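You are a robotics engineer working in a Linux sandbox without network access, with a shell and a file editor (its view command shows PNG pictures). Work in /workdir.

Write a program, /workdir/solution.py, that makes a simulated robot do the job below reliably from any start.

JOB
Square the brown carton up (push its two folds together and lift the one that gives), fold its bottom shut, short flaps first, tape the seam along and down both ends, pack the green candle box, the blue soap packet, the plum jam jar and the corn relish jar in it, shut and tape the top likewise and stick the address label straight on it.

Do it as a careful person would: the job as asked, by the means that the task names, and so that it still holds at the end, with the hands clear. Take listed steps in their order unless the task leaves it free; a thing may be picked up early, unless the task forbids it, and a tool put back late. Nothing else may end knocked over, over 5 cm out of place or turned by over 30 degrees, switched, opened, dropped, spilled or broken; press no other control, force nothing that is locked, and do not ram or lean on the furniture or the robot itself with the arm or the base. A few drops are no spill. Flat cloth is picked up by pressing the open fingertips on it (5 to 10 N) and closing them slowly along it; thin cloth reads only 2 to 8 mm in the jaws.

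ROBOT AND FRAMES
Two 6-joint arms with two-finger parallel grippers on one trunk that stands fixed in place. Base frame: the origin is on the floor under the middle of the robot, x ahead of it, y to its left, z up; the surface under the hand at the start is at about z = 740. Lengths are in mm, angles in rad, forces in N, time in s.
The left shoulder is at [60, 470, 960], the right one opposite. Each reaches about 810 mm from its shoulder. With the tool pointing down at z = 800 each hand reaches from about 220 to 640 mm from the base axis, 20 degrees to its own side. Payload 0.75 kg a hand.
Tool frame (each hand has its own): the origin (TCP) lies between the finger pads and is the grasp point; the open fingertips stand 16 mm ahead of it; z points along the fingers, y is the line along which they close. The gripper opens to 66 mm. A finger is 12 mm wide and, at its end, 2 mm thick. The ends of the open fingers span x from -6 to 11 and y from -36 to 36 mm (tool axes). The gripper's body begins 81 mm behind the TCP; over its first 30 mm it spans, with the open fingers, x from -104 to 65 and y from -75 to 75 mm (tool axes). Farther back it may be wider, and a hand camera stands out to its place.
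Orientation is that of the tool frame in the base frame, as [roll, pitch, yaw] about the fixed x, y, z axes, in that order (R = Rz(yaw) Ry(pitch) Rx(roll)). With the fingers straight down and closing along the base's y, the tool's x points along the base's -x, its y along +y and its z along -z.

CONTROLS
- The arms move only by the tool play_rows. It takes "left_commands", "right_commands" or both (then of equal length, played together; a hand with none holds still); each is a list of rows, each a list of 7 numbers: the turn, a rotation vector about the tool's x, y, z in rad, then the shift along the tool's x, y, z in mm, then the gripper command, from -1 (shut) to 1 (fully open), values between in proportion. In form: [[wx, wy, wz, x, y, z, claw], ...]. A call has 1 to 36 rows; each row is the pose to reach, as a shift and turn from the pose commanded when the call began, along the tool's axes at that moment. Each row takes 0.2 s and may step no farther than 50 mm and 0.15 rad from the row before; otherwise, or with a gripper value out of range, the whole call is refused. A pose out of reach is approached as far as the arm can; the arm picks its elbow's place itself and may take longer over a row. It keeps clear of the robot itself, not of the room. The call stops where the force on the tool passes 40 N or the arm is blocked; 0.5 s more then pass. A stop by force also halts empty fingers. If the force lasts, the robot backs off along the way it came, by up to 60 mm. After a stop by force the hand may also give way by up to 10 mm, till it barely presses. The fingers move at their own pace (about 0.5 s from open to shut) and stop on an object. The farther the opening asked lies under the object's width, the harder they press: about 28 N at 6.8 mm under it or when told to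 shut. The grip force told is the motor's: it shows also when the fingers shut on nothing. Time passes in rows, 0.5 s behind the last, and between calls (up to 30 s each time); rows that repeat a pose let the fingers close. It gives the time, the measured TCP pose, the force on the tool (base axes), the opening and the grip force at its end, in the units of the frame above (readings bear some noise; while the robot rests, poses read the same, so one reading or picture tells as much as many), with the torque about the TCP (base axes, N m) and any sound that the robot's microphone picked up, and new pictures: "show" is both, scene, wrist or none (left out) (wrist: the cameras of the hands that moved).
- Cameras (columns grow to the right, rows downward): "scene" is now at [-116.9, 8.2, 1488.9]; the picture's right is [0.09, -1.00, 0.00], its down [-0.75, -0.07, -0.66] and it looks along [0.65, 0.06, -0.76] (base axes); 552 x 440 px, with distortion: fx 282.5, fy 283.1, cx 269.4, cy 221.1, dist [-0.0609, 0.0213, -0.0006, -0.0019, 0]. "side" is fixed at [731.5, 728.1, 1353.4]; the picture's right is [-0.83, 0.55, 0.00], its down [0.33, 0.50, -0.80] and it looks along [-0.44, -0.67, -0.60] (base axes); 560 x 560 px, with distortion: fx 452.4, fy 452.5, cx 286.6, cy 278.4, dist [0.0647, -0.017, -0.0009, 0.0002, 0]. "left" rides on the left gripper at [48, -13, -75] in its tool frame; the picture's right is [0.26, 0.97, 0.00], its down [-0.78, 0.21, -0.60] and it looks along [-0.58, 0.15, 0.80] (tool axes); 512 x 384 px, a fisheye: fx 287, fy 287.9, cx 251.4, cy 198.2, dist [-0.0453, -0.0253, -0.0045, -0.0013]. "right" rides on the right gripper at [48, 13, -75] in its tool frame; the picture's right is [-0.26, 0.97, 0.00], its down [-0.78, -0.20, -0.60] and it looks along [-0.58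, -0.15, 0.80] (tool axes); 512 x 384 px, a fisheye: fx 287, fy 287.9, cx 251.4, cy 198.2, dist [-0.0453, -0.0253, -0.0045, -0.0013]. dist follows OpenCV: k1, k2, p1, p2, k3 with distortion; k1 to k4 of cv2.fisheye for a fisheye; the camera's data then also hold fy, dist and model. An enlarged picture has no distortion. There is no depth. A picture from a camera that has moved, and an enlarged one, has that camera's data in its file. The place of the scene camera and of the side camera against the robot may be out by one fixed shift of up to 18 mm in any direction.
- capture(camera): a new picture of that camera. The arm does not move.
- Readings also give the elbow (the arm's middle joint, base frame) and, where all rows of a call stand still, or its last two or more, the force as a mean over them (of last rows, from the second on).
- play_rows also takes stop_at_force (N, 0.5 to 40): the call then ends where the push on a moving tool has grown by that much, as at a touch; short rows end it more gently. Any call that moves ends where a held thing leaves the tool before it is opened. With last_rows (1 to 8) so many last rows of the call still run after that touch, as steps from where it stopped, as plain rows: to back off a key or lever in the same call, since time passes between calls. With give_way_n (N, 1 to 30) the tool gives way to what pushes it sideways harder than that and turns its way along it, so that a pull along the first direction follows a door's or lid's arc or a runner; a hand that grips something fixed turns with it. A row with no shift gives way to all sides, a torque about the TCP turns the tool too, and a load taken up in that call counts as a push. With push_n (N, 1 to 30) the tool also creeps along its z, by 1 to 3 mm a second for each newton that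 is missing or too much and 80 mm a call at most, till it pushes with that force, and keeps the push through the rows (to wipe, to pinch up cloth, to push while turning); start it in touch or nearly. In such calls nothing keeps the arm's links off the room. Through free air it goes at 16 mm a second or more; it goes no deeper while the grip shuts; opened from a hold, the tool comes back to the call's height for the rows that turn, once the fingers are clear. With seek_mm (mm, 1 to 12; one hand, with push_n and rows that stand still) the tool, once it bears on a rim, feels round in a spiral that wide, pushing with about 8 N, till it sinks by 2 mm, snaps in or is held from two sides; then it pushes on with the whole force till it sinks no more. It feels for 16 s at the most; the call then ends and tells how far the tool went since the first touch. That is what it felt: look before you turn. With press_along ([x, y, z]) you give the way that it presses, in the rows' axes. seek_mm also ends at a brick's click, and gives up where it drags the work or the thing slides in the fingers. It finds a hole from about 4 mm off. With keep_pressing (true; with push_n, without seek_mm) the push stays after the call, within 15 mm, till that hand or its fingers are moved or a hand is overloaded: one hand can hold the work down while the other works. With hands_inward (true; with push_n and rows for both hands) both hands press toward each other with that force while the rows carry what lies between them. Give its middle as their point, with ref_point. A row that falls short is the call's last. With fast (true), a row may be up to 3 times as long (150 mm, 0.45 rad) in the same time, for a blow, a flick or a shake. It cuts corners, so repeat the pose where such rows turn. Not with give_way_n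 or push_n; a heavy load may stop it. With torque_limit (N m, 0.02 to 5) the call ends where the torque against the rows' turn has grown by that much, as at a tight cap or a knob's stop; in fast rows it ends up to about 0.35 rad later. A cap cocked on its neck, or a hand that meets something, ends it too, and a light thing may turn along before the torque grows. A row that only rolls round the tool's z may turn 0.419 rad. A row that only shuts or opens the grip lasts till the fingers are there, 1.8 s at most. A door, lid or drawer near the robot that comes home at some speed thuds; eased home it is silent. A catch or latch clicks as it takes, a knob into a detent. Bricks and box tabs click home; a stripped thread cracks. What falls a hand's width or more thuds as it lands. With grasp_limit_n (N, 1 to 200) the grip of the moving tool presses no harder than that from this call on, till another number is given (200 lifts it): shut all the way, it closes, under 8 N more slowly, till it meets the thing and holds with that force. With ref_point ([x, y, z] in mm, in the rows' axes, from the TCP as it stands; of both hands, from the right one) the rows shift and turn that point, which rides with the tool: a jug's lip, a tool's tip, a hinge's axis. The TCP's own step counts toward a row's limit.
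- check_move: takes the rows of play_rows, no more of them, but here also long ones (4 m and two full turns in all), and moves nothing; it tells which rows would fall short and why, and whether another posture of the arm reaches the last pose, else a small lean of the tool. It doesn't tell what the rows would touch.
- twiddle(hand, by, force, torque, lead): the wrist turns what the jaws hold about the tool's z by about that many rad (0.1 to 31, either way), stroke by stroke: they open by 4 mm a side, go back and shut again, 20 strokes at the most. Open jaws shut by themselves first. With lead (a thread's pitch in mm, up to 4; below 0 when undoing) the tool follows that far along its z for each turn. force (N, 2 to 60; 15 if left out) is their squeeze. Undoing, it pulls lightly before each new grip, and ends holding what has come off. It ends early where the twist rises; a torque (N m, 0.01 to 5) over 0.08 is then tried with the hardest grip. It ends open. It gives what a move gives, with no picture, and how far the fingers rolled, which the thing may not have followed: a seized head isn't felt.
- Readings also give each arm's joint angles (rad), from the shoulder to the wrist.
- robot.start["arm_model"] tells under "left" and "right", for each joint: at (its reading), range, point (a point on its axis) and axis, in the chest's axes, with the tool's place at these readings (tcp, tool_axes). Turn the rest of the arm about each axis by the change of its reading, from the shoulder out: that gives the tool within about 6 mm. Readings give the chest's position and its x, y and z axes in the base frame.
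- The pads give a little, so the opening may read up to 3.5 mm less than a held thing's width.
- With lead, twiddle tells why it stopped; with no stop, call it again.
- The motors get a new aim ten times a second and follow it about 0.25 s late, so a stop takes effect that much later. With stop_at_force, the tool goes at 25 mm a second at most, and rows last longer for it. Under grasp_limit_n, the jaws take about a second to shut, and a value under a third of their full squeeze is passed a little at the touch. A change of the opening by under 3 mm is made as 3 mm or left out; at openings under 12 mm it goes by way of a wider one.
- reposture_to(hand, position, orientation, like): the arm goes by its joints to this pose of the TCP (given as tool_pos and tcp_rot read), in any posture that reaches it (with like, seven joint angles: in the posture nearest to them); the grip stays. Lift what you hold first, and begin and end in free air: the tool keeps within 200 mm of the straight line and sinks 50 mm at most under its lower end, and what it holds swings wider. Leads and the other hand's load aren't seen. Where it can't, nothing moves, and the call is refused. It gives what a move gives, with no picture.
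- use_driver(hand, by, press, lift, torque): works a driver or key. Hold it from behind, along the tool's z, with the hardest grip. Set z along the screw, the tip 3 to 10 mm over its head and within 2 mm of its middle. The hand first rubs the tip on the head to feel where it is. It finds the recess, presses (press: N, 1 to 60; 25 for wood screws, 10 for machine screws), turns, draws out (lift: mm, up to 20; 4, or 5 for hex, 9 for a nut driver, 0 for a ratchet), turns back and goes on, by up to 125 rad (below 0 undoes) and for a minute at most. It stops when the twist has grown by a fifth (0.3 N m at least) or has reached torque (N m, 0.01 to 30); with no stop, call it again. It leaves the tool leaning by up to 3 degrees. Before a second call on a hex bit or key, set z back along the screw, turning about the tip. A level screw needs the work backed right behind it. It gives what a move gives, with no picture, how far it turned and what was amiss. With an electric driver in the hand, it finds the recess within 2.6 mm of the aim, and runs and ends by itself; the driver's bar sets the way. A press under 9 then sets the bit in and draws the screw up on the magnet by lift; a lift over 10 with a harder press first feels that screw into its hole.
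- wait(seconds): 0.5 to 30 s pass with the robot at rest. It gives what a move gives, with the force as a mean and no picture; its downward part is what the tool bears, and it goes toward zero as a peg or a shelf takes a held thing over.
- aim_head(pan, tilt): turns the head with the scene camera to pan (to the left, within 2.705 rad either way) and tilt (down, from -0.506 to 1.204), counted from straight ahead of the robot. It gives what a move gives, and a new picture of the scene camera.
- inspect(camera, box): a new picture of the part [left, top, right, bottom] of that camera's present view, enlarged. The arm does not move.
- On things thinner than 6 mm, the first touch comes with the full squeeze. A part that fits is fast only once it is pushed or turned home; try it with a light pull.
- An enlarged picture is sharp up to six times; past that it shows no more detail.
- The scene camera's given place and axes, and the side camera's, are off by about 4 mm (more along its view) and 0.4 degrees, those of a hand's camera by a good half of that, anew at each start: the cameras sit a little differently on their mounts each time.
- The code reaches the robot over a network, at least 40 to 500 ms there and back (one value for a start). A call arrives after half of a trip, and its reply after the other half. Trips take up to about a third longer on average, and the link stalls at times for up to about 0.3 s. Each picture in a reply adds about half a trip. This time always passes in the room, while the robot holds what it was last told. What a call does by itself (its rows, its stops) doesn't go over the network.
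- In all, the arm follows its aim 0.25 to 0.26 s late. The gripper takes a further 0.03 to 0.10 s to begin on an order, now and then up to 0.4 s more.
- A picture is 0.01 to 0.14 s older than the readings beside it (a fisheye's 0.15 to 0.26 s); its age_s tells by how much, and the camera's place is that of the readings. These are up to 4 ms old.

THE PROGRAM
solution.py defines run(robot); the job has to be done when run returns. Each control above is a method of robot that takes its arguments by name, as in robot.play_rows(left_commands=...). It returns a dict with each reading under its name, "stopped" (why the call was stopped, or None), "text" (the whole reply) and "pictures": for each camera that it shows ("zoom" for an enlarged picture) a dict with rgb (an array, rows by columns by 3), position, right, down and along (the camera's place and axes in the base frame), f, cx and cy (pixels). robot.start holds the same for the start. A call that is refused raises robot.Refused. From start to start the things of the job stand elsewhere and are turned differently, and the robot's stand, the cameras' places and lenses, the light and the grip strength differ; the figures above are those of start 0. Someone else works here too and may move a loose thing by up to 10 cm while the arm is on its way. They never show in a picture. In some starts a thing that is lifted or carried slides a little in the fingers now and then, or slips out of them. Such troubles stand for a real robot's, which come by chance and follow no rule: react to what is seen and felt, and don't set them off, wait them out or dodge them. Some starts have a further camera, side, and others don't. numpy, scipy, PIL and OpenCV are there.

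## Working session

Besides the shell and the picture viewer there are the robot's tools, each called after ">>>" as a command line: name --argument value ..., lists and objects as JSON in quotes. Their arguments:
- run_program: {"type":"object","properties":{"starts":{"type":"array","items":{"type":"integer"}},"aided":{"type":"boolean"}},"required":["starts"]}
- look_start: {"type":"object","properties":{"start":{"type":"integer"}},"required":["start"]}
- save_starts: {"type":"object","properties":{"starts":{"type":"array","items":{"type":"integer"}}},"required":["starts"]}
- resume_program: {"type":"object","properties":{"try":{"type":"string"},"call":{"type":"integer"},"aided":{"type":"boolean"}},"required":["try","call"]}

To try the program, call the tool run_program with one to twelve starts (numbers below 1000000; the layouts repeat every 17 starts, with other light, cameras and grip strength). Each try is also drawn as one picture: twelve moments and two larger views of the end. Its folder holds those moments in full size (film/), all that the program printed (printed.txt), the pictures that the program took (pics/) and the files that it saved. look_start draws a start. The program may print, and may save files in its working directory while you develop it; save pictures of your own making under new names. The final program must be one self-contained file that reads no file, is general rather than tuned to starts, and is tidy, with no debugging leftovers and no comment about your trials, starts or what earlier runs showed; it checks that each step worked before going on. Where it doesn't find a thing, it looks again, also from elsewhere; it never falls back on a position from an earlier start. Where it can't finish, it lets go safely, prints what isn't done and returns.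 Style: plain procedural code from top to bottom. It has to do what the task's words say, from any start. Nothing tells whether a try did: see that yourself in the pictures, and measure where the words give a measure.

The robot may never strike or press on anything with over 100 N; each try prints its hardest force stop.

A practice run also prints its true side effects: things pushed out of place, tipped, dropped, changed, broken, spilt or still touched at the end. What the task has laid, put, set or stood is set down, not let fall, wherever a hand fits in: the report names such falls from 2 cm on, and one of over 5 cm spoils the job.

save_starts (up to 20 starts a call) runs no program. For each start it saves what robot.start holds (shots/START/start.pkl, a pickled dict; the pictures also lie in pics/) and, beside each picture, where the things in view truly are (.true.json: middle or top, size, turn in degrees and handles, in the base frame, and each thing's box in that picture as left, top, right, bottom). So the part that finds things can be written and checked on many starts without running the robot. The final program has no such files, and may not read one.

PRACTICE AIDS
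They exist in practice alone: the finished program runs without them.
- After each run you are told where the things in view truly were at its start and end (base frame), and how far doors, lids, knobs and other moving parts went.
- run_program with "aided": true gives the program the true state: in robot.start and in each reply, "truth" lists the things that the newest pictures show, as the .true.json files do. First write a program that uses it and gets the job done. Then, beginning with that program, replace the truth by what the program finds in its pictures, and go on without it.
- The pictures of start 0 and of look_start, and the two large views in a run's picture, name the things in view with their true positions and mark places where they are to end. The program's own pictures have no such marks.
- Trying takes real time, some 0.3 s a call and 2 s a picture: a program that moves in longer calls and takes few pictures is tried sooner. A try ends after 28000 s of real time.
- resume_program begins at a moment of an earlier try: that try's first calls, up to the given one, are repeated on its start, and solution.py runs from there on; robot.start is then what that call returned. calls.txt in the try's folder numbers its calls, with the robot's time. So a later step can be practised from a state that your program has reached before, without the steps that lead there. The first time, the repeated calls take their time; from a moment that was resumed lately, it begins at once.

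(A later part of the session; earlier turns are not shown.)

View /workdir/tmp/m.png

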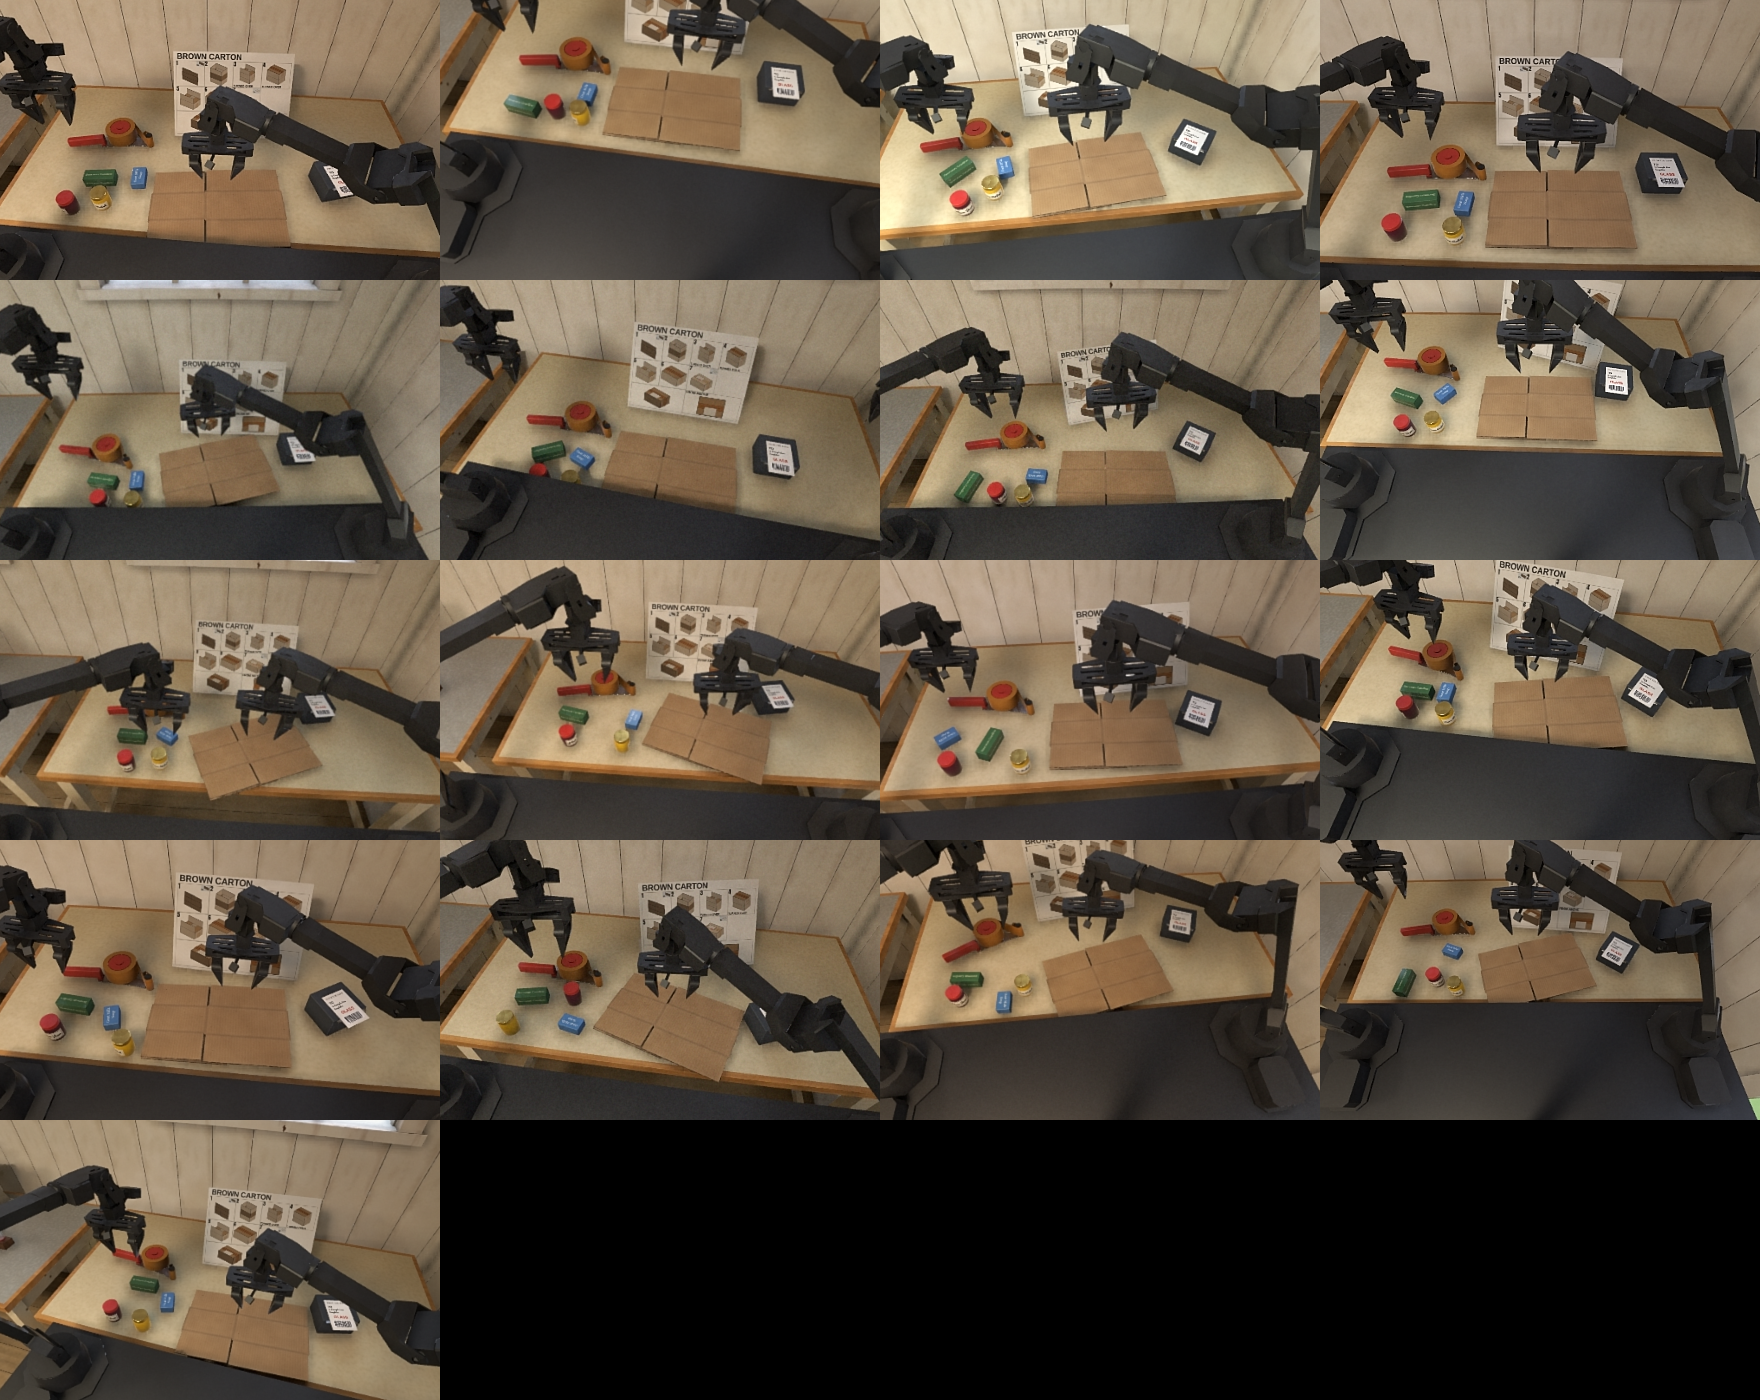

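```bash
cd /workdir; cat > solution.py <<'E'
def run(robot):
    print(robot.start['truth'])
    for cam,box in [('scene',[240,90,390,215]),('scene',[130,165,250,235]),('scene',[360,200,440,275]),('scene',[210,200,370,300])]:
        r=robot.inspect(camera=cam,box=box)
        print(r['text'])
        print({k:v for k,v in r['pictures']['zoom'].items() if k!='rgb'}, r['pictures']['zoom']['rgb'].shape)
    for cam,box in [('side',[0,150,280,430]),('side',[100,280,400,560])]:
        r=robot.inspect(camera=cam,box=box)
E
python3 -c "
from PIL import Image
a=Image.open('shots/5/pics/000_scene.png');b=Image.open('shots/5/pics/000_side.png')
M=Image.new('RGB',(1112,560));M.paste(a,(0,0));M.paste(b,(552,0));M.save('tmp/m.png')"
```

```text
(no output)
```

>>> run_program --starts '[5]' --aided true

```text
start 5: the program ran to its end; ended at 2 s after 6 calls; force stops 0; side effects: none; picture: runs/002_start5/film.png
truly, at the start (base frame, mm): brown carton middle [315.0, 105.0, 742.0], turned -90.0 degrees; green candle box middle [301.0, 426.0, 760.0], turned 119.0 degrees; brown carton inside top [270.0, 105.0, 828.0], turned -90.0 degrees; blue soap packet middle [302.0, 311.0, 755.0], turned -111.0 degrees; plum jam jar middle [205.0, 405.0, 773.0], turned -90.0 degrees; corn relish jar middle [205.0, 305.0, 773.0], turned -90.0 degrees; address label middle [395.0, -300.0, 815.0], turned -90.0 degrees; label feeder middle [421.0, -300.0, 777.0], turned -90.0 degrees; red tape gun middle [450.0, 406.0, 769.0], turned -82.0 degrees
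truly, at the end (base frame, mm): brown carton middle [315.0, 105.0, 742.0], turned -90.0 degrees; green candle box middle [301.0, 426.0, 760.0], turned 119.0 degrees; brown carton inside top [270.0, 105.0, 828.0], turned -90.0 degrees; blue soap packet middle [302.0, 311.0, 755.0], turned -111.0 degrees; plum jam jar middle [205.0, 405.0, 773.0], turned -90.0 degrees; corn relish jar middle [205.0, 305.0, 773.0], turned -90.0 degrees; address label middle [395.0, -300.0, 815.0], turned -90.0 degrees; label feeder middle [421.0, -300.0, 777.0], turned -90.0 degrees; red tape gun middle [450.0, 406.0, 769.0], turned -82.0 degrees
[{'name': 'brown carton', 'centre': [315.0, 105.0, 742.0], 'size': [240.0, 101.0, 4.0], 'yaw': -90.0, 'tilt': 0, 'foot_top_z': [740.0, 743.0]}, {'name': 'green candle box', 'centre': [301.0, 426.0, 760.0], 'size': [100.0, 40.0, 40.0], 'yaw': 119.0, 'tilt': 0, 'foot_top_z': [740.0, 780.0]}, {'name': 'brown carton inside', 'top': [270.0, 105.0, 828.0], 'size': [228.0, 158.0], 'yaw': -90.0}, {'name': 'blue soap packet', 'centre': [302.0, 311.0, 755.0], 'size': [70.0, 45.0, 30.0], 'yaw': -111.0, 'tilt': 0, 'foot_top_z': [740.0, 770.0]}, {'name': 'plum jam jar', 'centre': [205.0, 405.0, 773.0], 'size': [52.0, 52.0, 67.0], 'yaw': -90.0, 'tilt': 0, 'foot_top_z': [740.0, 807.0]}, {'name': 'corn relish jar', 'centre': [205.0, 305.0, 773.0], 'size': [52.0, 52.0, 67.0], 'yaw': -90.0, 'tilt': 0, 'foot_top_z': [740.0, 807.0]}, {'name': 'address label', 'centre': [395.0, -300.0, 815.0], 'size': [76.0, 114.0, 0.0], 'yaw': -90.0, 'tilt': 0, 'foot_top_z': [814.0, 816.0]}, {'name': 'label feeder', 'centre': [421.0, -300.0, 777.0], 'size': [120.0, 118.0, 75.0], 'yaw': -90.0, 'tilt': 0, 'foot_top_z': [740.0, 815.0]}, {'name': 'red tape gun', 'centre': [450.0, 406.0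, 769.0], 'size': [307.0, 125.0, 58.0], 'yaw': -82.0, 'tilt': 0, 'foot_top_z': [740.0, 798.0], 'handles': [[420.0, 496.0, 769.0]]}]
3.46 times; it has an f, cx and cy of its own
{'position': array([-123.6,   17.8, 1482.4]), 'right': array([ 0.2086, -0.978 ,  0.    ]), 'down': array([-0.784 , -0.1672, -0.5979]), 'along': array([ 0.5847,  0.1247, -0.8016]), 'f': 911.9, 'cx': 112.9, 'cy': 463.8, 'age_s': 0.031} (443, 552, 3)
4.52 times; it has an f, cx and cy of its own
{'position': array([-123.6,   17.8, 1482.4]), 'right': array([ 0.2086, -0.978 ,  0.    ]), 'down': array([-0.784 , -0.1672, -0.5979]), 'along': array([ 0.5847,  0.1247, -0.8016]), 'f': 1192.5, 'cx': 639.7, 'cy': 317.9, 'age_s': 0.035} (443, 552, 3)
5.76 times; it has an f, cx and cy of its own
{'position': array([-123.6,   17.8, 1482.4]), 'right': array([ 0.2086, -0.978 ,  0.    ]), 'down': array([-0.784 , -0.1672, -0.5979]), 'along': array([ 0.5847,  0.1247, -0.8016]), 'f': 1520.2, 'cx': -494.0, 'cy': 123.8, 'age_s': 0.042} (443, 552, 3)
3.41 times; it has an f, cx and cy of its own
{'position': array([-123.6,   17.8, 1482.4]), 'right': array([ 0.2086, -0.978 ,  0.    ]), 'down': array([-0.784 , -0.1672, -0.5979]), 'along': array([ 0.5847,  0.1247, -0.8016]), 'f': 898.0, 'cx': 203.5, 'cy': 121.4, 'age_s': 0.047} (443, 552, 3)
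```

```bash
cd /workdir; ls -R runs/002_start5 | head -50; cat runs/002_start5/calls.txt
```

```text
runs/002_start5:
calls.txt
film
film.png
pics
printed.txt
solution.py

runs/002_start5/film:
00_0s.png
01_0s.png
02_0s.png
03_0s.png
04_0s.png
05_0s.png
06_2s.png
07_2s.png
08_2s.png
09_2s.png
10_2s.png
11_2s.png

runs/002_start5/pics:
000_left.json
000_left.png
000_right.json
000_right.png
000_scene.json
000_scene.png
000_side.json
000_side.png
001_zoom.json
001_zoom.png
002_zoom.json
002_zoom.png
003_zoom.json
003_zoom.png
004_zoom.json
004_zoom.png
005_zoom.json
005_zoom.png
006_zoom.json
006_zoom.png
1 0.1 s inspect
2 0.5 s inspect
3 0.9 s inspect
4 1.2 s inspect
5 1.6 s inspect
6 1.9 s inspect
```

```bash
cd /workdir; cat > tmp/mont.py <<'E'
import sys
from PIL import Image, ImageDraw
def mont(files,cols,out='tmp/m.png',scale=1.0,label=True):
    ims=[Image.open(f).convert('RGB') for f in files]
    if scale!=1: ims=[i.resize((int(i.width*scale),int(i.height*scale)),Image.LANCZOS) for i in ims]
    W=max(i.width for i in ims);H=max(i.height for i in ims)
    rows=(len(ims)+cols-1)//cols
    M=Image.new('RGB',(W*cols,H*rows))
    for k,(im,f) in enumerate(zip(ims,files)):
        if label: ImageDraw.Draw(im).text((3,3),f.split('/')[-1],fill=(255,255,0))
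        M.paste(im,((k%cols)*W,(k//cols)*H))
    M.save(out)
if __name__=='__main__':
    mont(sys.argv[3:],int(sys.argv[1]),scale=float(sys.argv[2]))
E
python3 tmp/mont.py 3 1 runs/002_start5/pics/00[1-6]_zoom.png
```

```text
(no output)
```

View /workdir/tmp/m.png

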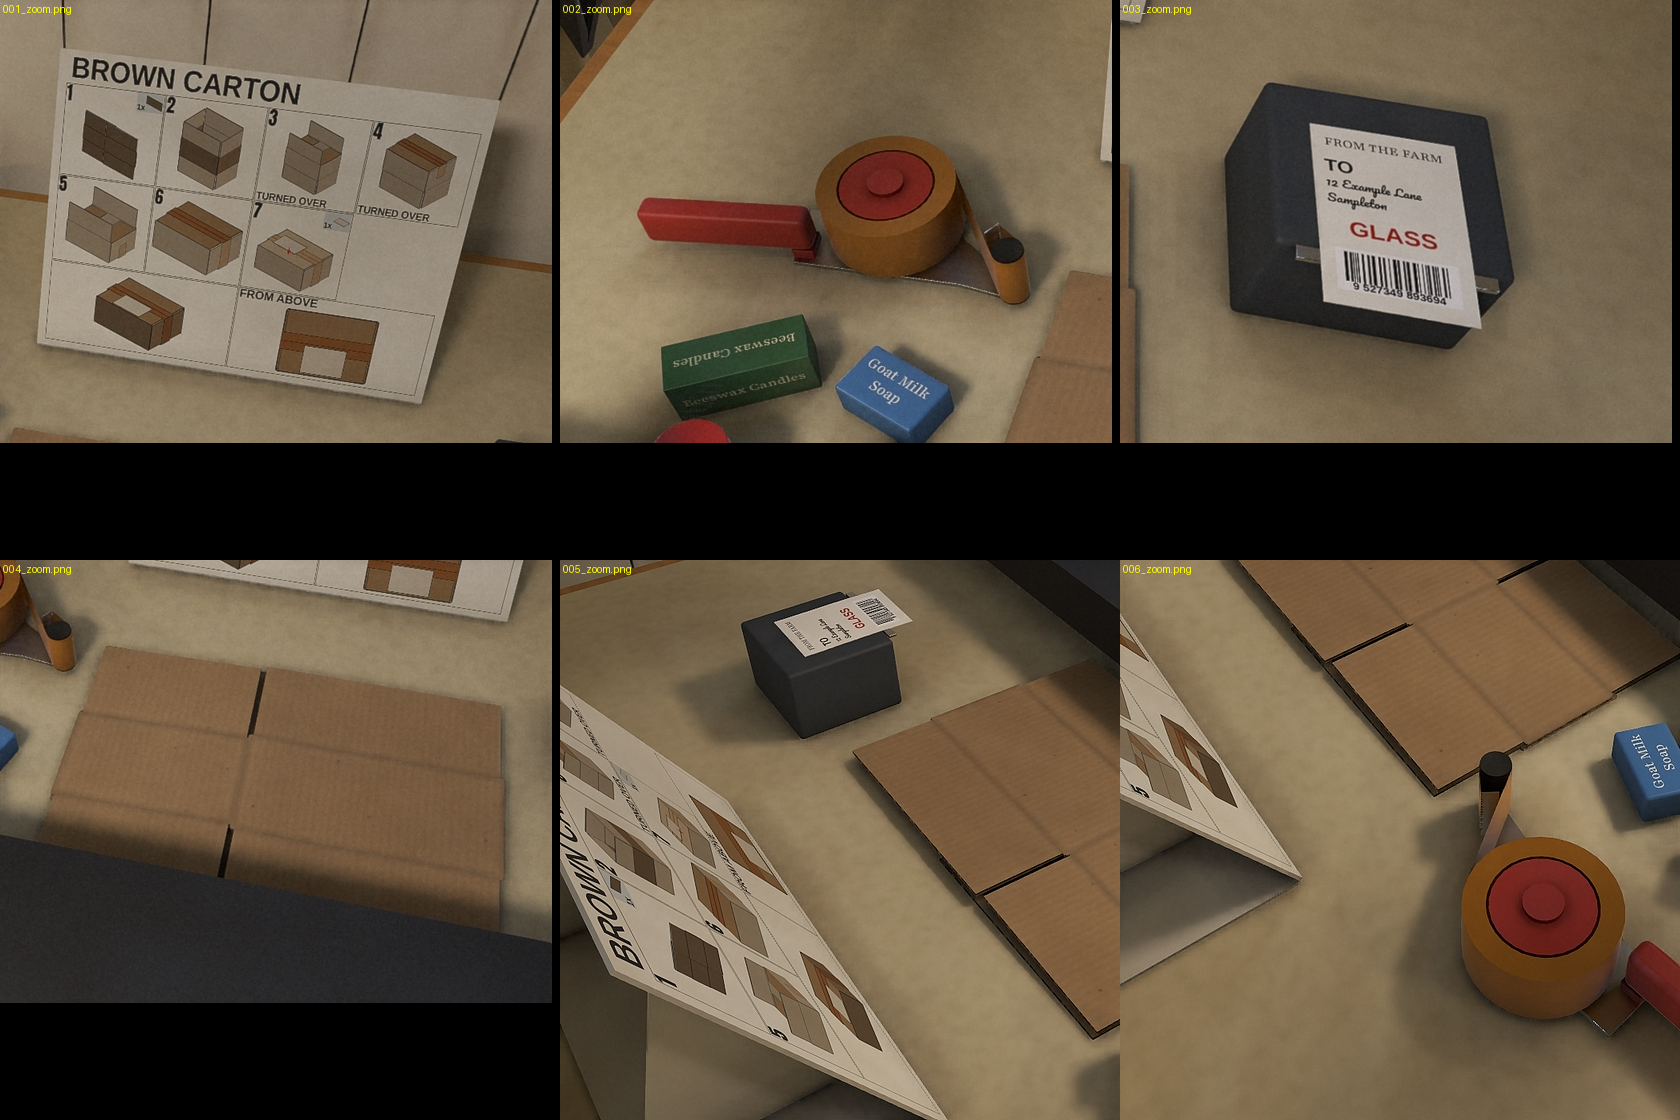

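View /workdir/runs/002_start5/film.png

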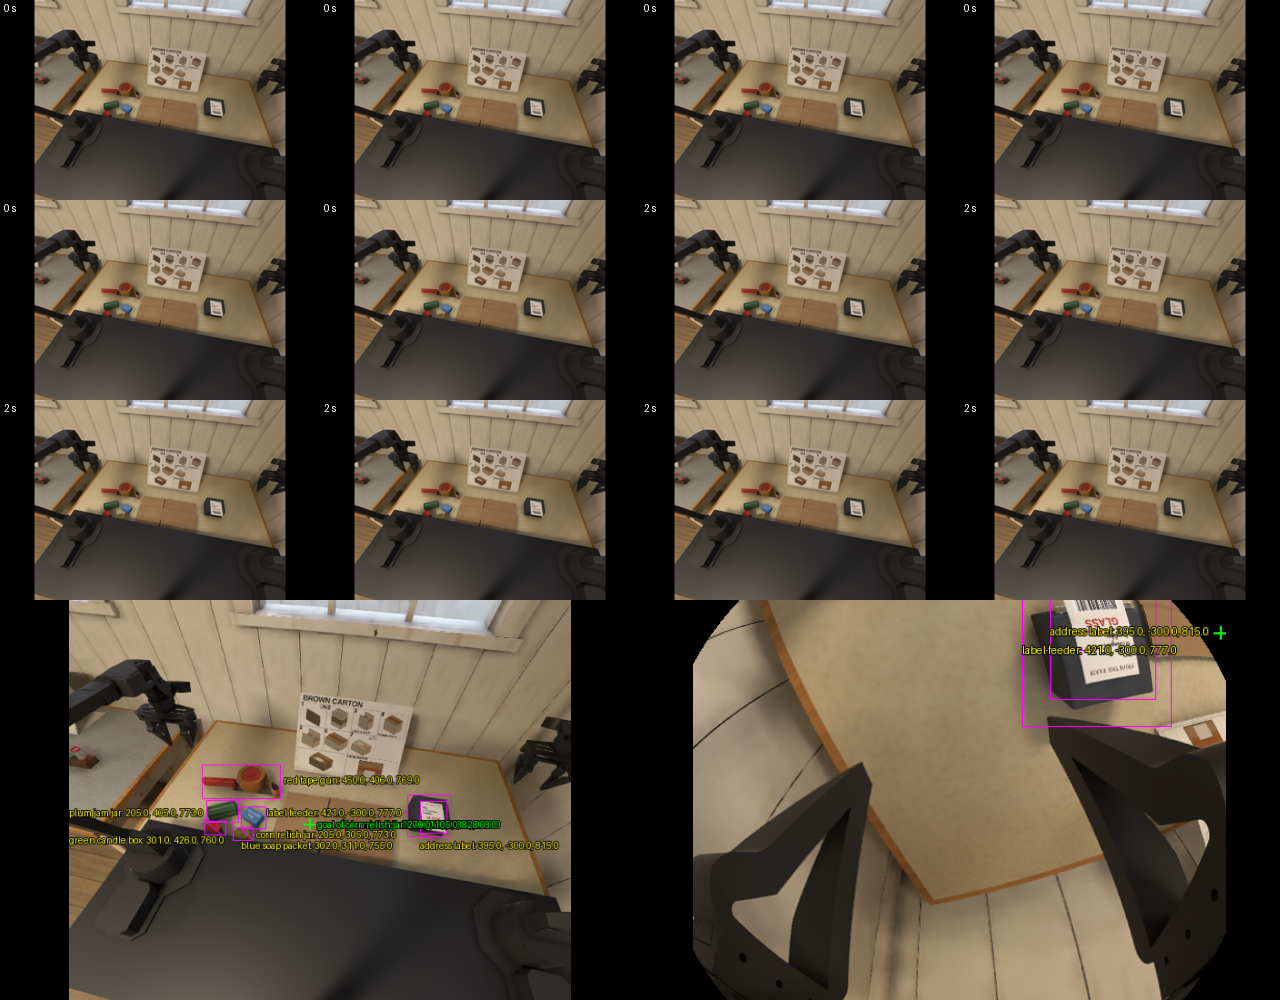

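```bash
cd /workdir; cat > lib0.py <<'E'
import numpy as np, cv2, time
from scipy.spatial.transform import Rotation as Rot

def unit(v):
    v=np.asarray(v,float); return v/np.linalg.norm(v)
def rpy(r): return Rot.from_euler('xyz',r).as_matrix()
def axes(z,y):
    z=unit(z); y=np.asarray(y,float); y=unit(y-z*(y@z)); return np.column_stack([np.cross(y,z),y,z])
S={}
def init(robot):
    S['robot']=robot; S['r']=robot.start
    for h in ('left','right'):
        S[h]=[np.array(robot.start[h+'_tool_pos'],float),rpy(robot.start[h+'_tcp_rot']),1.0]
def show(r,tag=''):
    for h in ('left','right'):
        print(tag,h,r['time'],r[h+'_tool_pos'],r[h+'_tcp_rot'],'F',r[h+'_contact_force'],'gap',r[h+'_finger_gap'],r[h+'_finger_force'],'cmd',np.round(S[h][0],1),'stop',r['stopped'])
def go(h,p,R=None,g=None,step=40,ang=0.14,**kw):
    p0,R0,g0=S[h]
    p=np.asarray(p,float); R=R0 if R is None else R; g=g0 if g is None else g
    w=Rot.from_matrix(R0.T@R).as_rotvec(); d=R0.T@(p-p0)
    n=int(max(1,np.ceil(np.linalg.norm(d)/step),np.ceil(np.linalg.norm(w)/ang)))
    rows=[list(w*k/n)+list(d*k/n)+[g] for k in range(1,n+1)]
    r=S['robot'].play_rows(**{h+'_commands':rows},**kw)
    S[h]=[p,R,g]; S['r']=r
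    return r
E
cat lib0.py > solution.py; cat >> solution.py <<'E'
def run(robot):
    init(robot)
    for box in [[245,100,325,165],[310,105,390,170],[240,150,320,215],[300,150,380,215]]:
        robot.inspect(camera='scene',box=box)
    r=go('left',[450,330,900],axes([0,0,-1],[0,1,0]),show='wrist'); print(r['text'])
    r=go('left',[470,300,850],axes([0,0,-1],[0,1,0]),show='wrist'); show(r)
    r=go('left',[470,300,850],axes([0,0,-1],[-1,0,0]),show='wrist'); show(r)
    r=go('left',[470,260,850],axes([0,0,-1],[1,0,0]),show='wrist'); show(r)
    r=go('left',[520,300,860],axes([0,0,-1],[0,1,0]),show='wrist'); show(r)
    print(r['truth'])
E
```

```text
(no output)
```

>>> run_program --starts '[5]' --aided true

```text
start 5: the program ran to its end; ended at 17 s after 9 calls; force stops 0; side effects: none; picture: runs/003_start5/film.png
truly, at the start (base frame, mm): brown carton middle [315.0, 105.0, 742.0], turned -90.0 degrees; green candle box middle [301.0, 426.0, 760.0], turned 119.0 degrees; brown carton inside top [270.0, 105.0, 828.0], turned -90.0 degrees; blue soap packet middle [302.0, 311.0, 755.0], turned -111.0 degrees; plum jam jar middle [205.0, 405.0, 773.0], turned -90.0 degrees; corn relish jar middle [205.0, 305.0, 773.0], turned -90.0 degrees; address label middle [395.0, -300.0, 815.0], turned -90.0 degrees; label feeder middle [421.0, -300.0, 777.0], turned -90.0 degrees; red tape gun middle [450.0, 406.0, 769.0], turned -82.0 degrees
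truly, at the end (base frame, mm): brown carton middle [315.0, 105.0, 742.0], turned -90.0 degrees; green candle box middle [301.0, 426.0, 760.0], turned 119.0 degrees; brown carton inside top [270.0, 105.0, 828.0], turned -90.0 degrees; blue soap packet middle [302.0, 311.0, 755.0], turned -111.0 degrees; plum jam jar middle [205.0, 405.0, 773.0], turned -90.0 degrees; corn relish jar middle [205.0, 305.0, 773.0], turned -90.0 degrees; address label middle [395.0, -300.0, 815.0], turned -90.0 degrees; red tape gun middle [450.0, 406.0, 769.0], turned -82.0 degrees; brown carton left top flap middle [405.0, 140.0, 749.0], turned to 0.0 degrees (shut 90.0, open 0.0); brown carton front top flap middle [409.0, 105.0, 742.0], turned to 0.0 degrees (shut 90.0, open 0.0); brown carton left wall middle [315.0, 140.0, 749.0], turned to 2.0 degrees (shut 90.0, open 0.0); label feeder middle [421.0, -300.0, 777.0], turned -90.0 degrees; leaflet middle [669.0, 20.0, 873.0], turned -90.0 degrees; brown carton left bottom flap middle [225.0, 140.0, 749.0], turned to 0.0 degrees (shut 90.0, open 0.0); brown carton front bottom flap middle [221.0, 105.0, 742.0], turned to 0.0 degrees (shut 90.0, open 0.0); brown carton back top flap middle [409.0, -65.0, 752.0], turned to 0.0 degrees (shut 90.0, open 0.0)
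truly, parts that move: brown carton left top flap turns from 90 (shut) to 0 (open) degrees: 0 at the start, 0 to 0 on the way, 0 at the end; brown carton left wall turns from 90 (shut) to 0 (open) degrees: 2 at the start, 2 to 2 on the way, 2 at the end; brown carton front top flap turns from 90 (shut) to 0 (open) degrees: 0 at the start, 0 to 0 on the way, 0 at the end; brown carton left bottom flap turns from 90 (shut) to 0 (open) degrees: 0 at the start, 0 to 0 on the way, 0 at the end; brown carton front bottom flap turns from 90 (shut) to 0 (open) degrees: 0 at the start, 0 to 0 on the way, 0 at the end; brown carton back top flap turns from 90 (shut) to 0 (open) degrees: 0 at the start, 0 to 0 on the way, 0 at the end
: 119.0, 'tilt': 0, 'foot_top_z': [740.0, 780.0]}, {'name': 'brown carton inside', 'top': [270.0, 105.0, 828.0], 'size': [228.0, 158.0], 'yaw': -90.0}, {'name': 'blue soap packet', 'centre': [302.0, 311.0, 755.0], 'size': [70.0, 45.0, 30.0], 'yaw': -111.0, 'tilt': 0, 'foot_top_z': [740.0, 770.0]}, {'name': 'plum jam jar', 'centre': [205.0, 405.0, 773.0], 'size': [52.0, 52.0, 67.0], 'yaw': -90.0, 'tilt': 0, 'foot_top_z': [740.0, 807.0]}, {'name': 'corn relish jar', 'centre': [205.0, 305.0, 773.0], 'size': [52.0, 52.0, 67.0], 'yaw': -90.0, 'tilt': 0, 'foot_top_z': [740.0, 807.0]}, {'name': 'address label', 'centre': [395.0, -300.0, 815.0], 'size': [76.0, 114.0, 0.0], 'yaw': -90.0, 'tilt': 0, 'foot_top_z': [814.0, 816.0]}, {'name': 'red tape gun', 'centre': [450.0, 406.0, 769.0], 'size': [307.0, 125.0, 58.0], 'yaw': -82.0, 'tilt': 0, 'foot_top_z': [740.0, 798.0], 'handles': [[420.0, 496.0, 769.0]]}, {'name': 'brown carton left top flap', 'centre': [405.0, 140.0, 749.0], 'handles': [[440.0, 140.0, 749.0]], 'moves': 'turns', 'axis': [0.0, 1.0, -0.03], 'pivot':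 [362.0, 140.0, 749.0], 'now': 0.0, 'shut_open': [90.0, 0.0]}, {'name': 'brown carton front top flap', 'centre': [409.0, 105.0, 742.0], 'handles': [[444.0, 105.0, 742.0]], 'moves': 'turns', 'axis': [0.0, -1.0, 0.0], 'pivot': [366.0, 105.0, 742.0], 'now': 0.0, 'shut_open': [90.0, 0.0]}, {'name': 'brown carton left wall', 'centre': [315.0, 140.0, 749.0], 'moves': 'turns', 'axis': [-1.0, 0.0, 0.0], 'pivot': [315.0, 55.0, 750.0], 'now': 2.0, 'shut_open': [90.0, 0.0]}, {'name': 'label feeder', 'centre': [421.0, -300.0, 777.0], 'size': [120.0, 118.0, 75.0], 'yaw': -90.0, 'tilt': 0, 'foot_top_z': [740.0, 815.0]}, {'name': 'leaflet', 'centre': [669.0, 20.0, 873.0], 'size': [420.0, 193.0, 265.0], 'yaw': -90.0, 'tilt': 0, 'foot_top_z': [740.0, 1005.0]}, {'name': 'brown carton left bottom flap', 'centre': [225.0, 140.0, 749.0], 'handles': [[190.0, 113.0, 750.0]], 'moves': 'turns', 'axis': [0.0, -1.0, 0.03], 'pivot': [268.0, 140.0, 749.0], 'now': 0.0, 'shut_open': [90.0, 0.0]}, {'name': 'brown carton front bottom flap', 'centre': [221.0, 105.0, 742.0], 'handles': [[186.0, 144.0, 742.0]], 'moves': 'turns', 'axis': [0.0, 1.0, 0.0], 'pivot': [264.0, 105.0, 742.0], 'now': 0.0, 'shut_open': [90.0, 0.0]}, {'name': 'brown carton back top flap', 'centre': [409.0, -65.0, 752.0], 'handles': [[444.0, -65.0, 752.0]], 'moves': 'turns', 'axis': [0.0, 1.0, 0.0], 'pivot': [366.0, -65.0, 752.0], 'now': 0.0, 'shut_open': [90.0, 0.0]}]
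```

```bash
cd /workdir; head -c 2500 runs/003_start5/printed.txt; python3 tmp/mont.py 3 1 runs/003_start5/pics/00[1-9]_*.png
```

```text
time: 3.3
left_tool_pos: [448.8, 333.0, 900.5]
left_tcp_rot: [3.133, -0.01, 3.14]
left_contact_force: [-4.2, 1.8, 0.0]
left_wrist_torque: [0.09, 0.07, 0.01]
left_finger_gap: 66.0
left_finger_force: 0.1
left_joint angles: [0.34, 0.295, 0.0, 1.723, -0.005, 1.138, 0.34]
left_elbow: [195.9, 422.0, 1229.9]
right_tool_pos: [394.7, -470.4, 1031.8]
right_tcp_rot: [3.14, -0.012, -3.142]
right_contact_force: [-0.9, 0.3, -0.4]
right_wrist_torque: [-0.05, 0.01, 0.02]
right_finger_gap: 66.0
right_finger_force: 0.1
right_joint angles: [-0.003, -0.068, 0.0, 1.745, 0.002, 1.478, -0.003]
right_elbow: [99.0, -470.0, 1263.0]
left joints allow a turn about the tool's z of: [3.316, -2.618]
chest position: [-0.1, 0.0, 959.9]
chest axes: [[1.0, 0.0, 0.0], [0.0, 1.0, 0.0], [0.0, 0.0, 1.0]]
head pan, tilt: [0.209, 0.93]
 left 4.6 [468.4, 303.3, 850.8] [3.131, -0.01, 3.14] F [-5.1, 1.9, 0.9] gap 66.0 0.0 cmd [470. 300. 850.] stop None
 right 4.6 [394.7, -470.4, 1031.8] [3.14, -0.012, -3.142] F [-0.7, 0.7, 0.4] gap 66.0 0.2 cmd [ 394.7 -470.8 1031.8] stop None
 left 7.9 [470.6, 301.2, 850.1] [3.14, 0.005, -1.576] F [-0.6, -0.2, 0.2] gap 66.0 0.2 cmd [470. 300. 850.] stop None
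 right 7.9 [394.7, -470.4, 1031.8] [3.14, -0.012, -3.142] F [0.1, 0.1, 0.6] gap 66.0 0.2 cmd [ 394.7 -470.8 1031.8] stop None
 left 13.3 [468.1, 263.2, 850.5] [-3.14, -0.007, 1.585] F [-5.8, 3.4, 0.3] gap 66.0 0.1 cmd [470. 260. 850.] stop None
 right 13.3 [394.7, -470.4, 1031.8] [3.14, -0.012, -3.142] F [0.4, -1.1, -0.4] gap 66.0 0.1 cmd [ 394.7 -470.8 1031.8] stop None
 left 16.6 [518.0, 299.6, 861.2] [3.134, -0.004, 3.128] F [-6.9, 2.9, -0.7] gap 66.0 0.0 cmd [520. 300. 860.] stop None
 right 16.6 [394.7, -470.4, 1031.8] [3.14, -0.012, -3.142] F [-0.6, 0.5, 0.9] gap 66.0 0.0 cmd [ 394.7 -470.8 1031.8] stop None
[{'name': 'brown carton', 'centre': [315.0, 105.0, 742.0], 'size': [240.0, 101.0, 4.0], 'yaw': -90.0, 'tilt': 0, 'foot_top_z': [740.0, 743.0]}, {'name': 'green candle box', 'centre': [301.0, 426.0, 760.0], 'size': [100.0, 40.0, 40.0], 'yaw': 119.0, 'tilt': 0, 'foot_top_z': [740.0, 780.0]}, {'name': 'brown carton inside', 'top': [270.0, 105.0, 828.0], 'size': [228.0, 158.0], 'yaw': -90.0}, {'name': 'blue soap packet', 'centre': [302.0, 311.0, 755.0], 'size': [70.0, 45.0, 30.0], 'yaw': -111.0, 'tilt': 0, 'foot_top_z': [740.0, 770.0]}, {'name': 'plum jam jar', 'centre': [205.0, 405.0, 773.0], 'size': [52.0, 52.0, 67.0], 'yaw': -90.0, 'tilt': 0, 'foot_top_z': [740.0, 807.0]}, {'name': 'corn relish jar', '
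```

View /workdir/tmp/m.png

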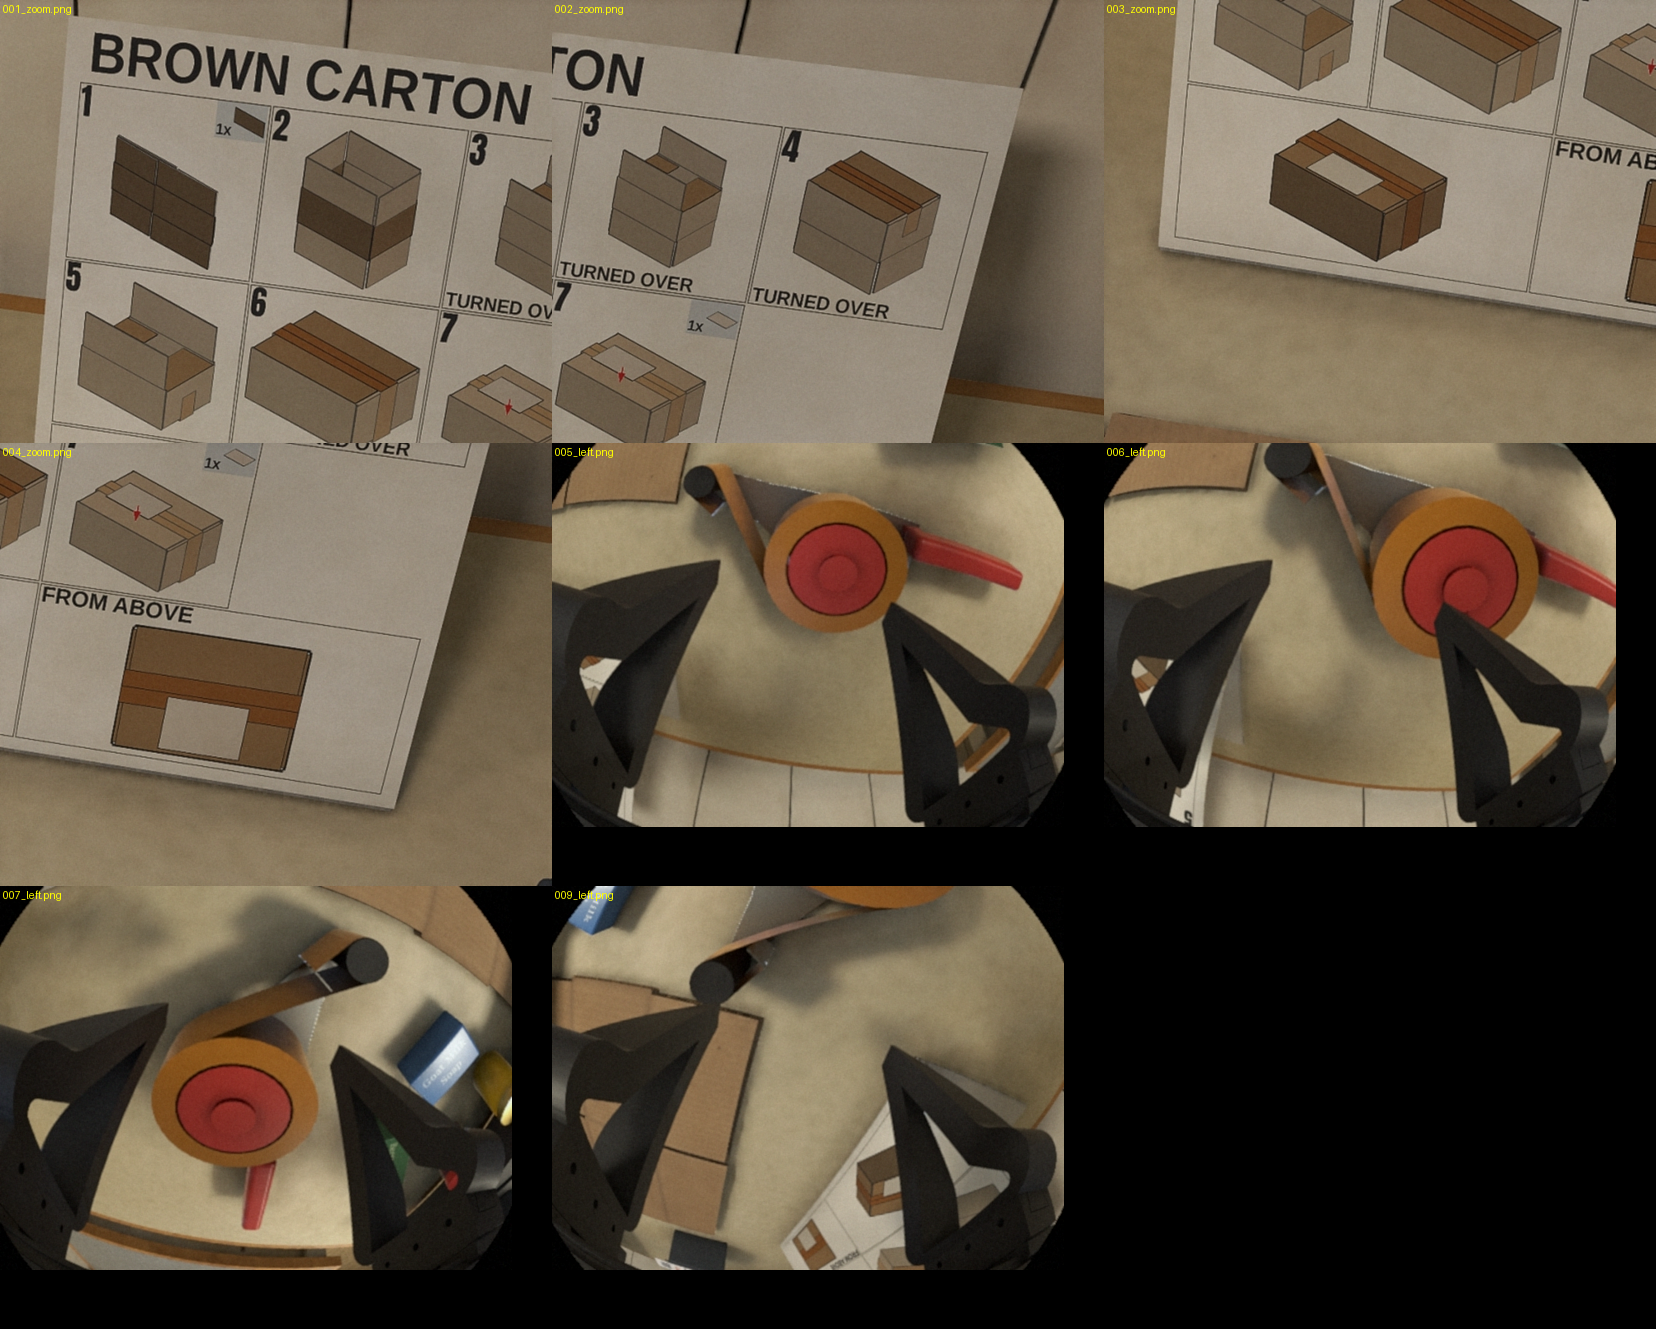

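```bash
cd /workdir; cat lib0.py > solution.py; cat >> solution.py <<'E'
def proj(pic,P):
    d=np.asarray(P,float)-pic['position']; x,y,z=d@pic['right'],d@pic['down'],d@pic['along']
    if pic.get('model')=='fisheye':
        r=np.hypot(x,y); t=np.arctan2(r,z); k=pic['dist']; td=t*(1+k[0]*t**2+k[1]*t**4+k[2]*t**6+k[3]*t**8)
        return np.array([pic['cx']+pic['f']*td*x/r,pic['cy']+pic['fy']*td*y/r])
    return np.array([pic['cx']+pic['f']*x/z,pic['cy']+pic.get('fy',pic['f'])*y/z])
def zoom(robot,r,cam,P,w):
    u=proj(r['pictures'][cam],P)
    robot.inspect(camera=cam,box=[int(max(0,u[0]-w)),int(max(0,u[1]-w*.75)),int(min(511,u[0]+w)),int(min(383,u[1]+w*.75))])
def run(robot):
    init(robot)
    P=[440,265,770]
    r=go('left',[470,265,950],axes([0,0,-1],[0,1,0]),show='wrist')
    zoom(robot,r,'left',P,50)
    r=go('left',[500,290,1000],axes([-0.3,0,-1],[0,1,0]),show='wrist')
    zoom(robot,r,'left',[450,400,770],160)
    r=go('left',[490,280,880],axes([-0.5,0,-1],[0,1,0]),show='wrist')
    zoom(robot,r,'left',P,70)
    r=go('left',[470,280,860],axes([0,0,-1],[-1,0,0]),show='wrist')
    zoom(robot,r,'left',P,90)
    r=go('left',[450,200,860],axes([0,0,-1],[-1,0,0]),show='wrist')
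    zoom(robot,r,'left',P,90)
    r=go('left',[370,270,850],axes([0,0,-1],[0,1,0]),show='wrist')
    zoom(robot,r,'left',P,90)
E
```

```text
(no output)
```

>>> run_program --starts '[5]'

```text
start 5: the program ran to its end; ended at 16 s after 12 calls; force stops 0; side effects: none; picture: runs/004_start5/film.png
truly, at the start (base frame, mm): brown carton middle [315.0, 105.0, 742.0], turned -90.0 degrees; green candle box middle [301.0, 426.0, 760.0], turned 119.0 degrees; brown carton inside top [270.0, 105.0, 828.0], turned -90.0 degrees; blue soap packet middle [302.0, 311.0, 755.0], turned -111.0 degrees; plum jam jar middle [205.0, 405.0, 773.0], turned -90.0 degrees; corn relish jar middle [205.0, 305.0, 773.0], turned -90.0 degrees; address label middle [395.0, -300.0, 815.0], turned -90.0 degrees; label feeder middle [421.0, -300.0, 777.0], turned -90.0 degrees; red tape gun middle [450.0, 406.0, 769.0], turned -82.0 degrees
truly, at the end (base frame, mm): brown carton middle [315.0, 105.0, 742.0], turned -90.0 degrees; green candle box middle [301.0, 426.0, 760.0], turned 119.0 degrees; brown carton inside top [270.0, 105.0, 828.0], turned -90.0 degrees; blue soap packet middle [302.0, 311.0, 755.0], turned -111.0 degrees; plum jam jar middle [205.0, 405.0, 773.0], turned -90.0 degrees; corn relish jar middle [205.0, 305.0, 773.0], turned -90.0 degrees; address label middle [395.0, -300.0, 815.0], turned -90.0 degrees; red tape gun middle [450.0, 406.0, 769.0], turned -82.0 degrees; brown carton left top flap middle [405.0, 140.0, 749.0], turned to 0.0 degrees (shut 90.0, open 0.0); brown carton left wall middle [315.0, 140.0, 749.0], turned to 2.0 degrees (shut 90.0, open 0.0); brown carton front top flap middle [409.0, 105.0, 742.0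], turned to 0.0 degrees (shut 90.0, open 0.0); brown carton left bottom flap middle [225.0, 140.0, 749.0], turned to 0.0 degrees (shut 90.0, open 0.0); brown carton front bottom flap middle [221.0, 105.0, 742.0], turned to 0.0 degrees (shut 90.0, open 0.0); label feeder middle [421.0, -300.0, 777.0], turned -90.0 degrees; brown carton back top flap middle [409.0, -65.0, 752.0], turned to 0.0 degrees (shut 90.0, open 0.0); brown carton back wall middle [315.0, -65.0, 752.0], turned to 178.0 degrees (shut 90.0, open 0.0)
truly, parts that move: brown carton left top flap turns from 90 (shut) to 0 (open) degrees: 0 at the start, 0 to 0 on the way, 0 at the end; brown carton front top flap turns from 90 (shut) to 0 (open) degrees: 0 at the start, 0 to 0 on the way, 0 at the end; brown carton left wall turns from 90 (shut) to 0 (open) degrees: 2 at the start, 2 to 2 on the way, 2 at the end; brown carton left bottom flap turns from 90 (shut) to 0 (open) degrees: 0 at the start, 0 to 0 on the way, 0 at the end; brown carton front bottom flap turns from 90 (shut) to 0 (open) degrees: 0 at the start, 0 to 0 on the way, 0 at the end; brown carton back top flap turns from 90 (shut) to 0 (open) degrees: 0 at the start, 0 to 0 on the way, 0 at the end; brown carton back wall turns from 90 (shut) to 0 (open) degrees: 178 at the start, 178 to 178 on the way, 178 at the end
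```

```bash
cd /workdir; ls runs/004_start5/pics; python3 tmp/mont.py 3 1.2 runs/004_start5/pics/*zoom.png
```

```text
000_left.json
000_left.png
000_right.json
000_right.png
000_scene.json
000_scene.png
000_side.json
000_side.png
001_left.json
001_left.png
002_zoom.json
002_zoom.png
003_left.json
003_left.png
004_zoom.json
004_zoom.png
005_left.json
005_left.png
007_zoom.json
007_zoom.png
008_left.json
008_left.png
009_zoom.json
009_zoom.png
010_left.json
010_left.png
012_zoom.json
012_zoom.png
013_left.json
013_left.png
014_zoom.json
014_zoom.png
```

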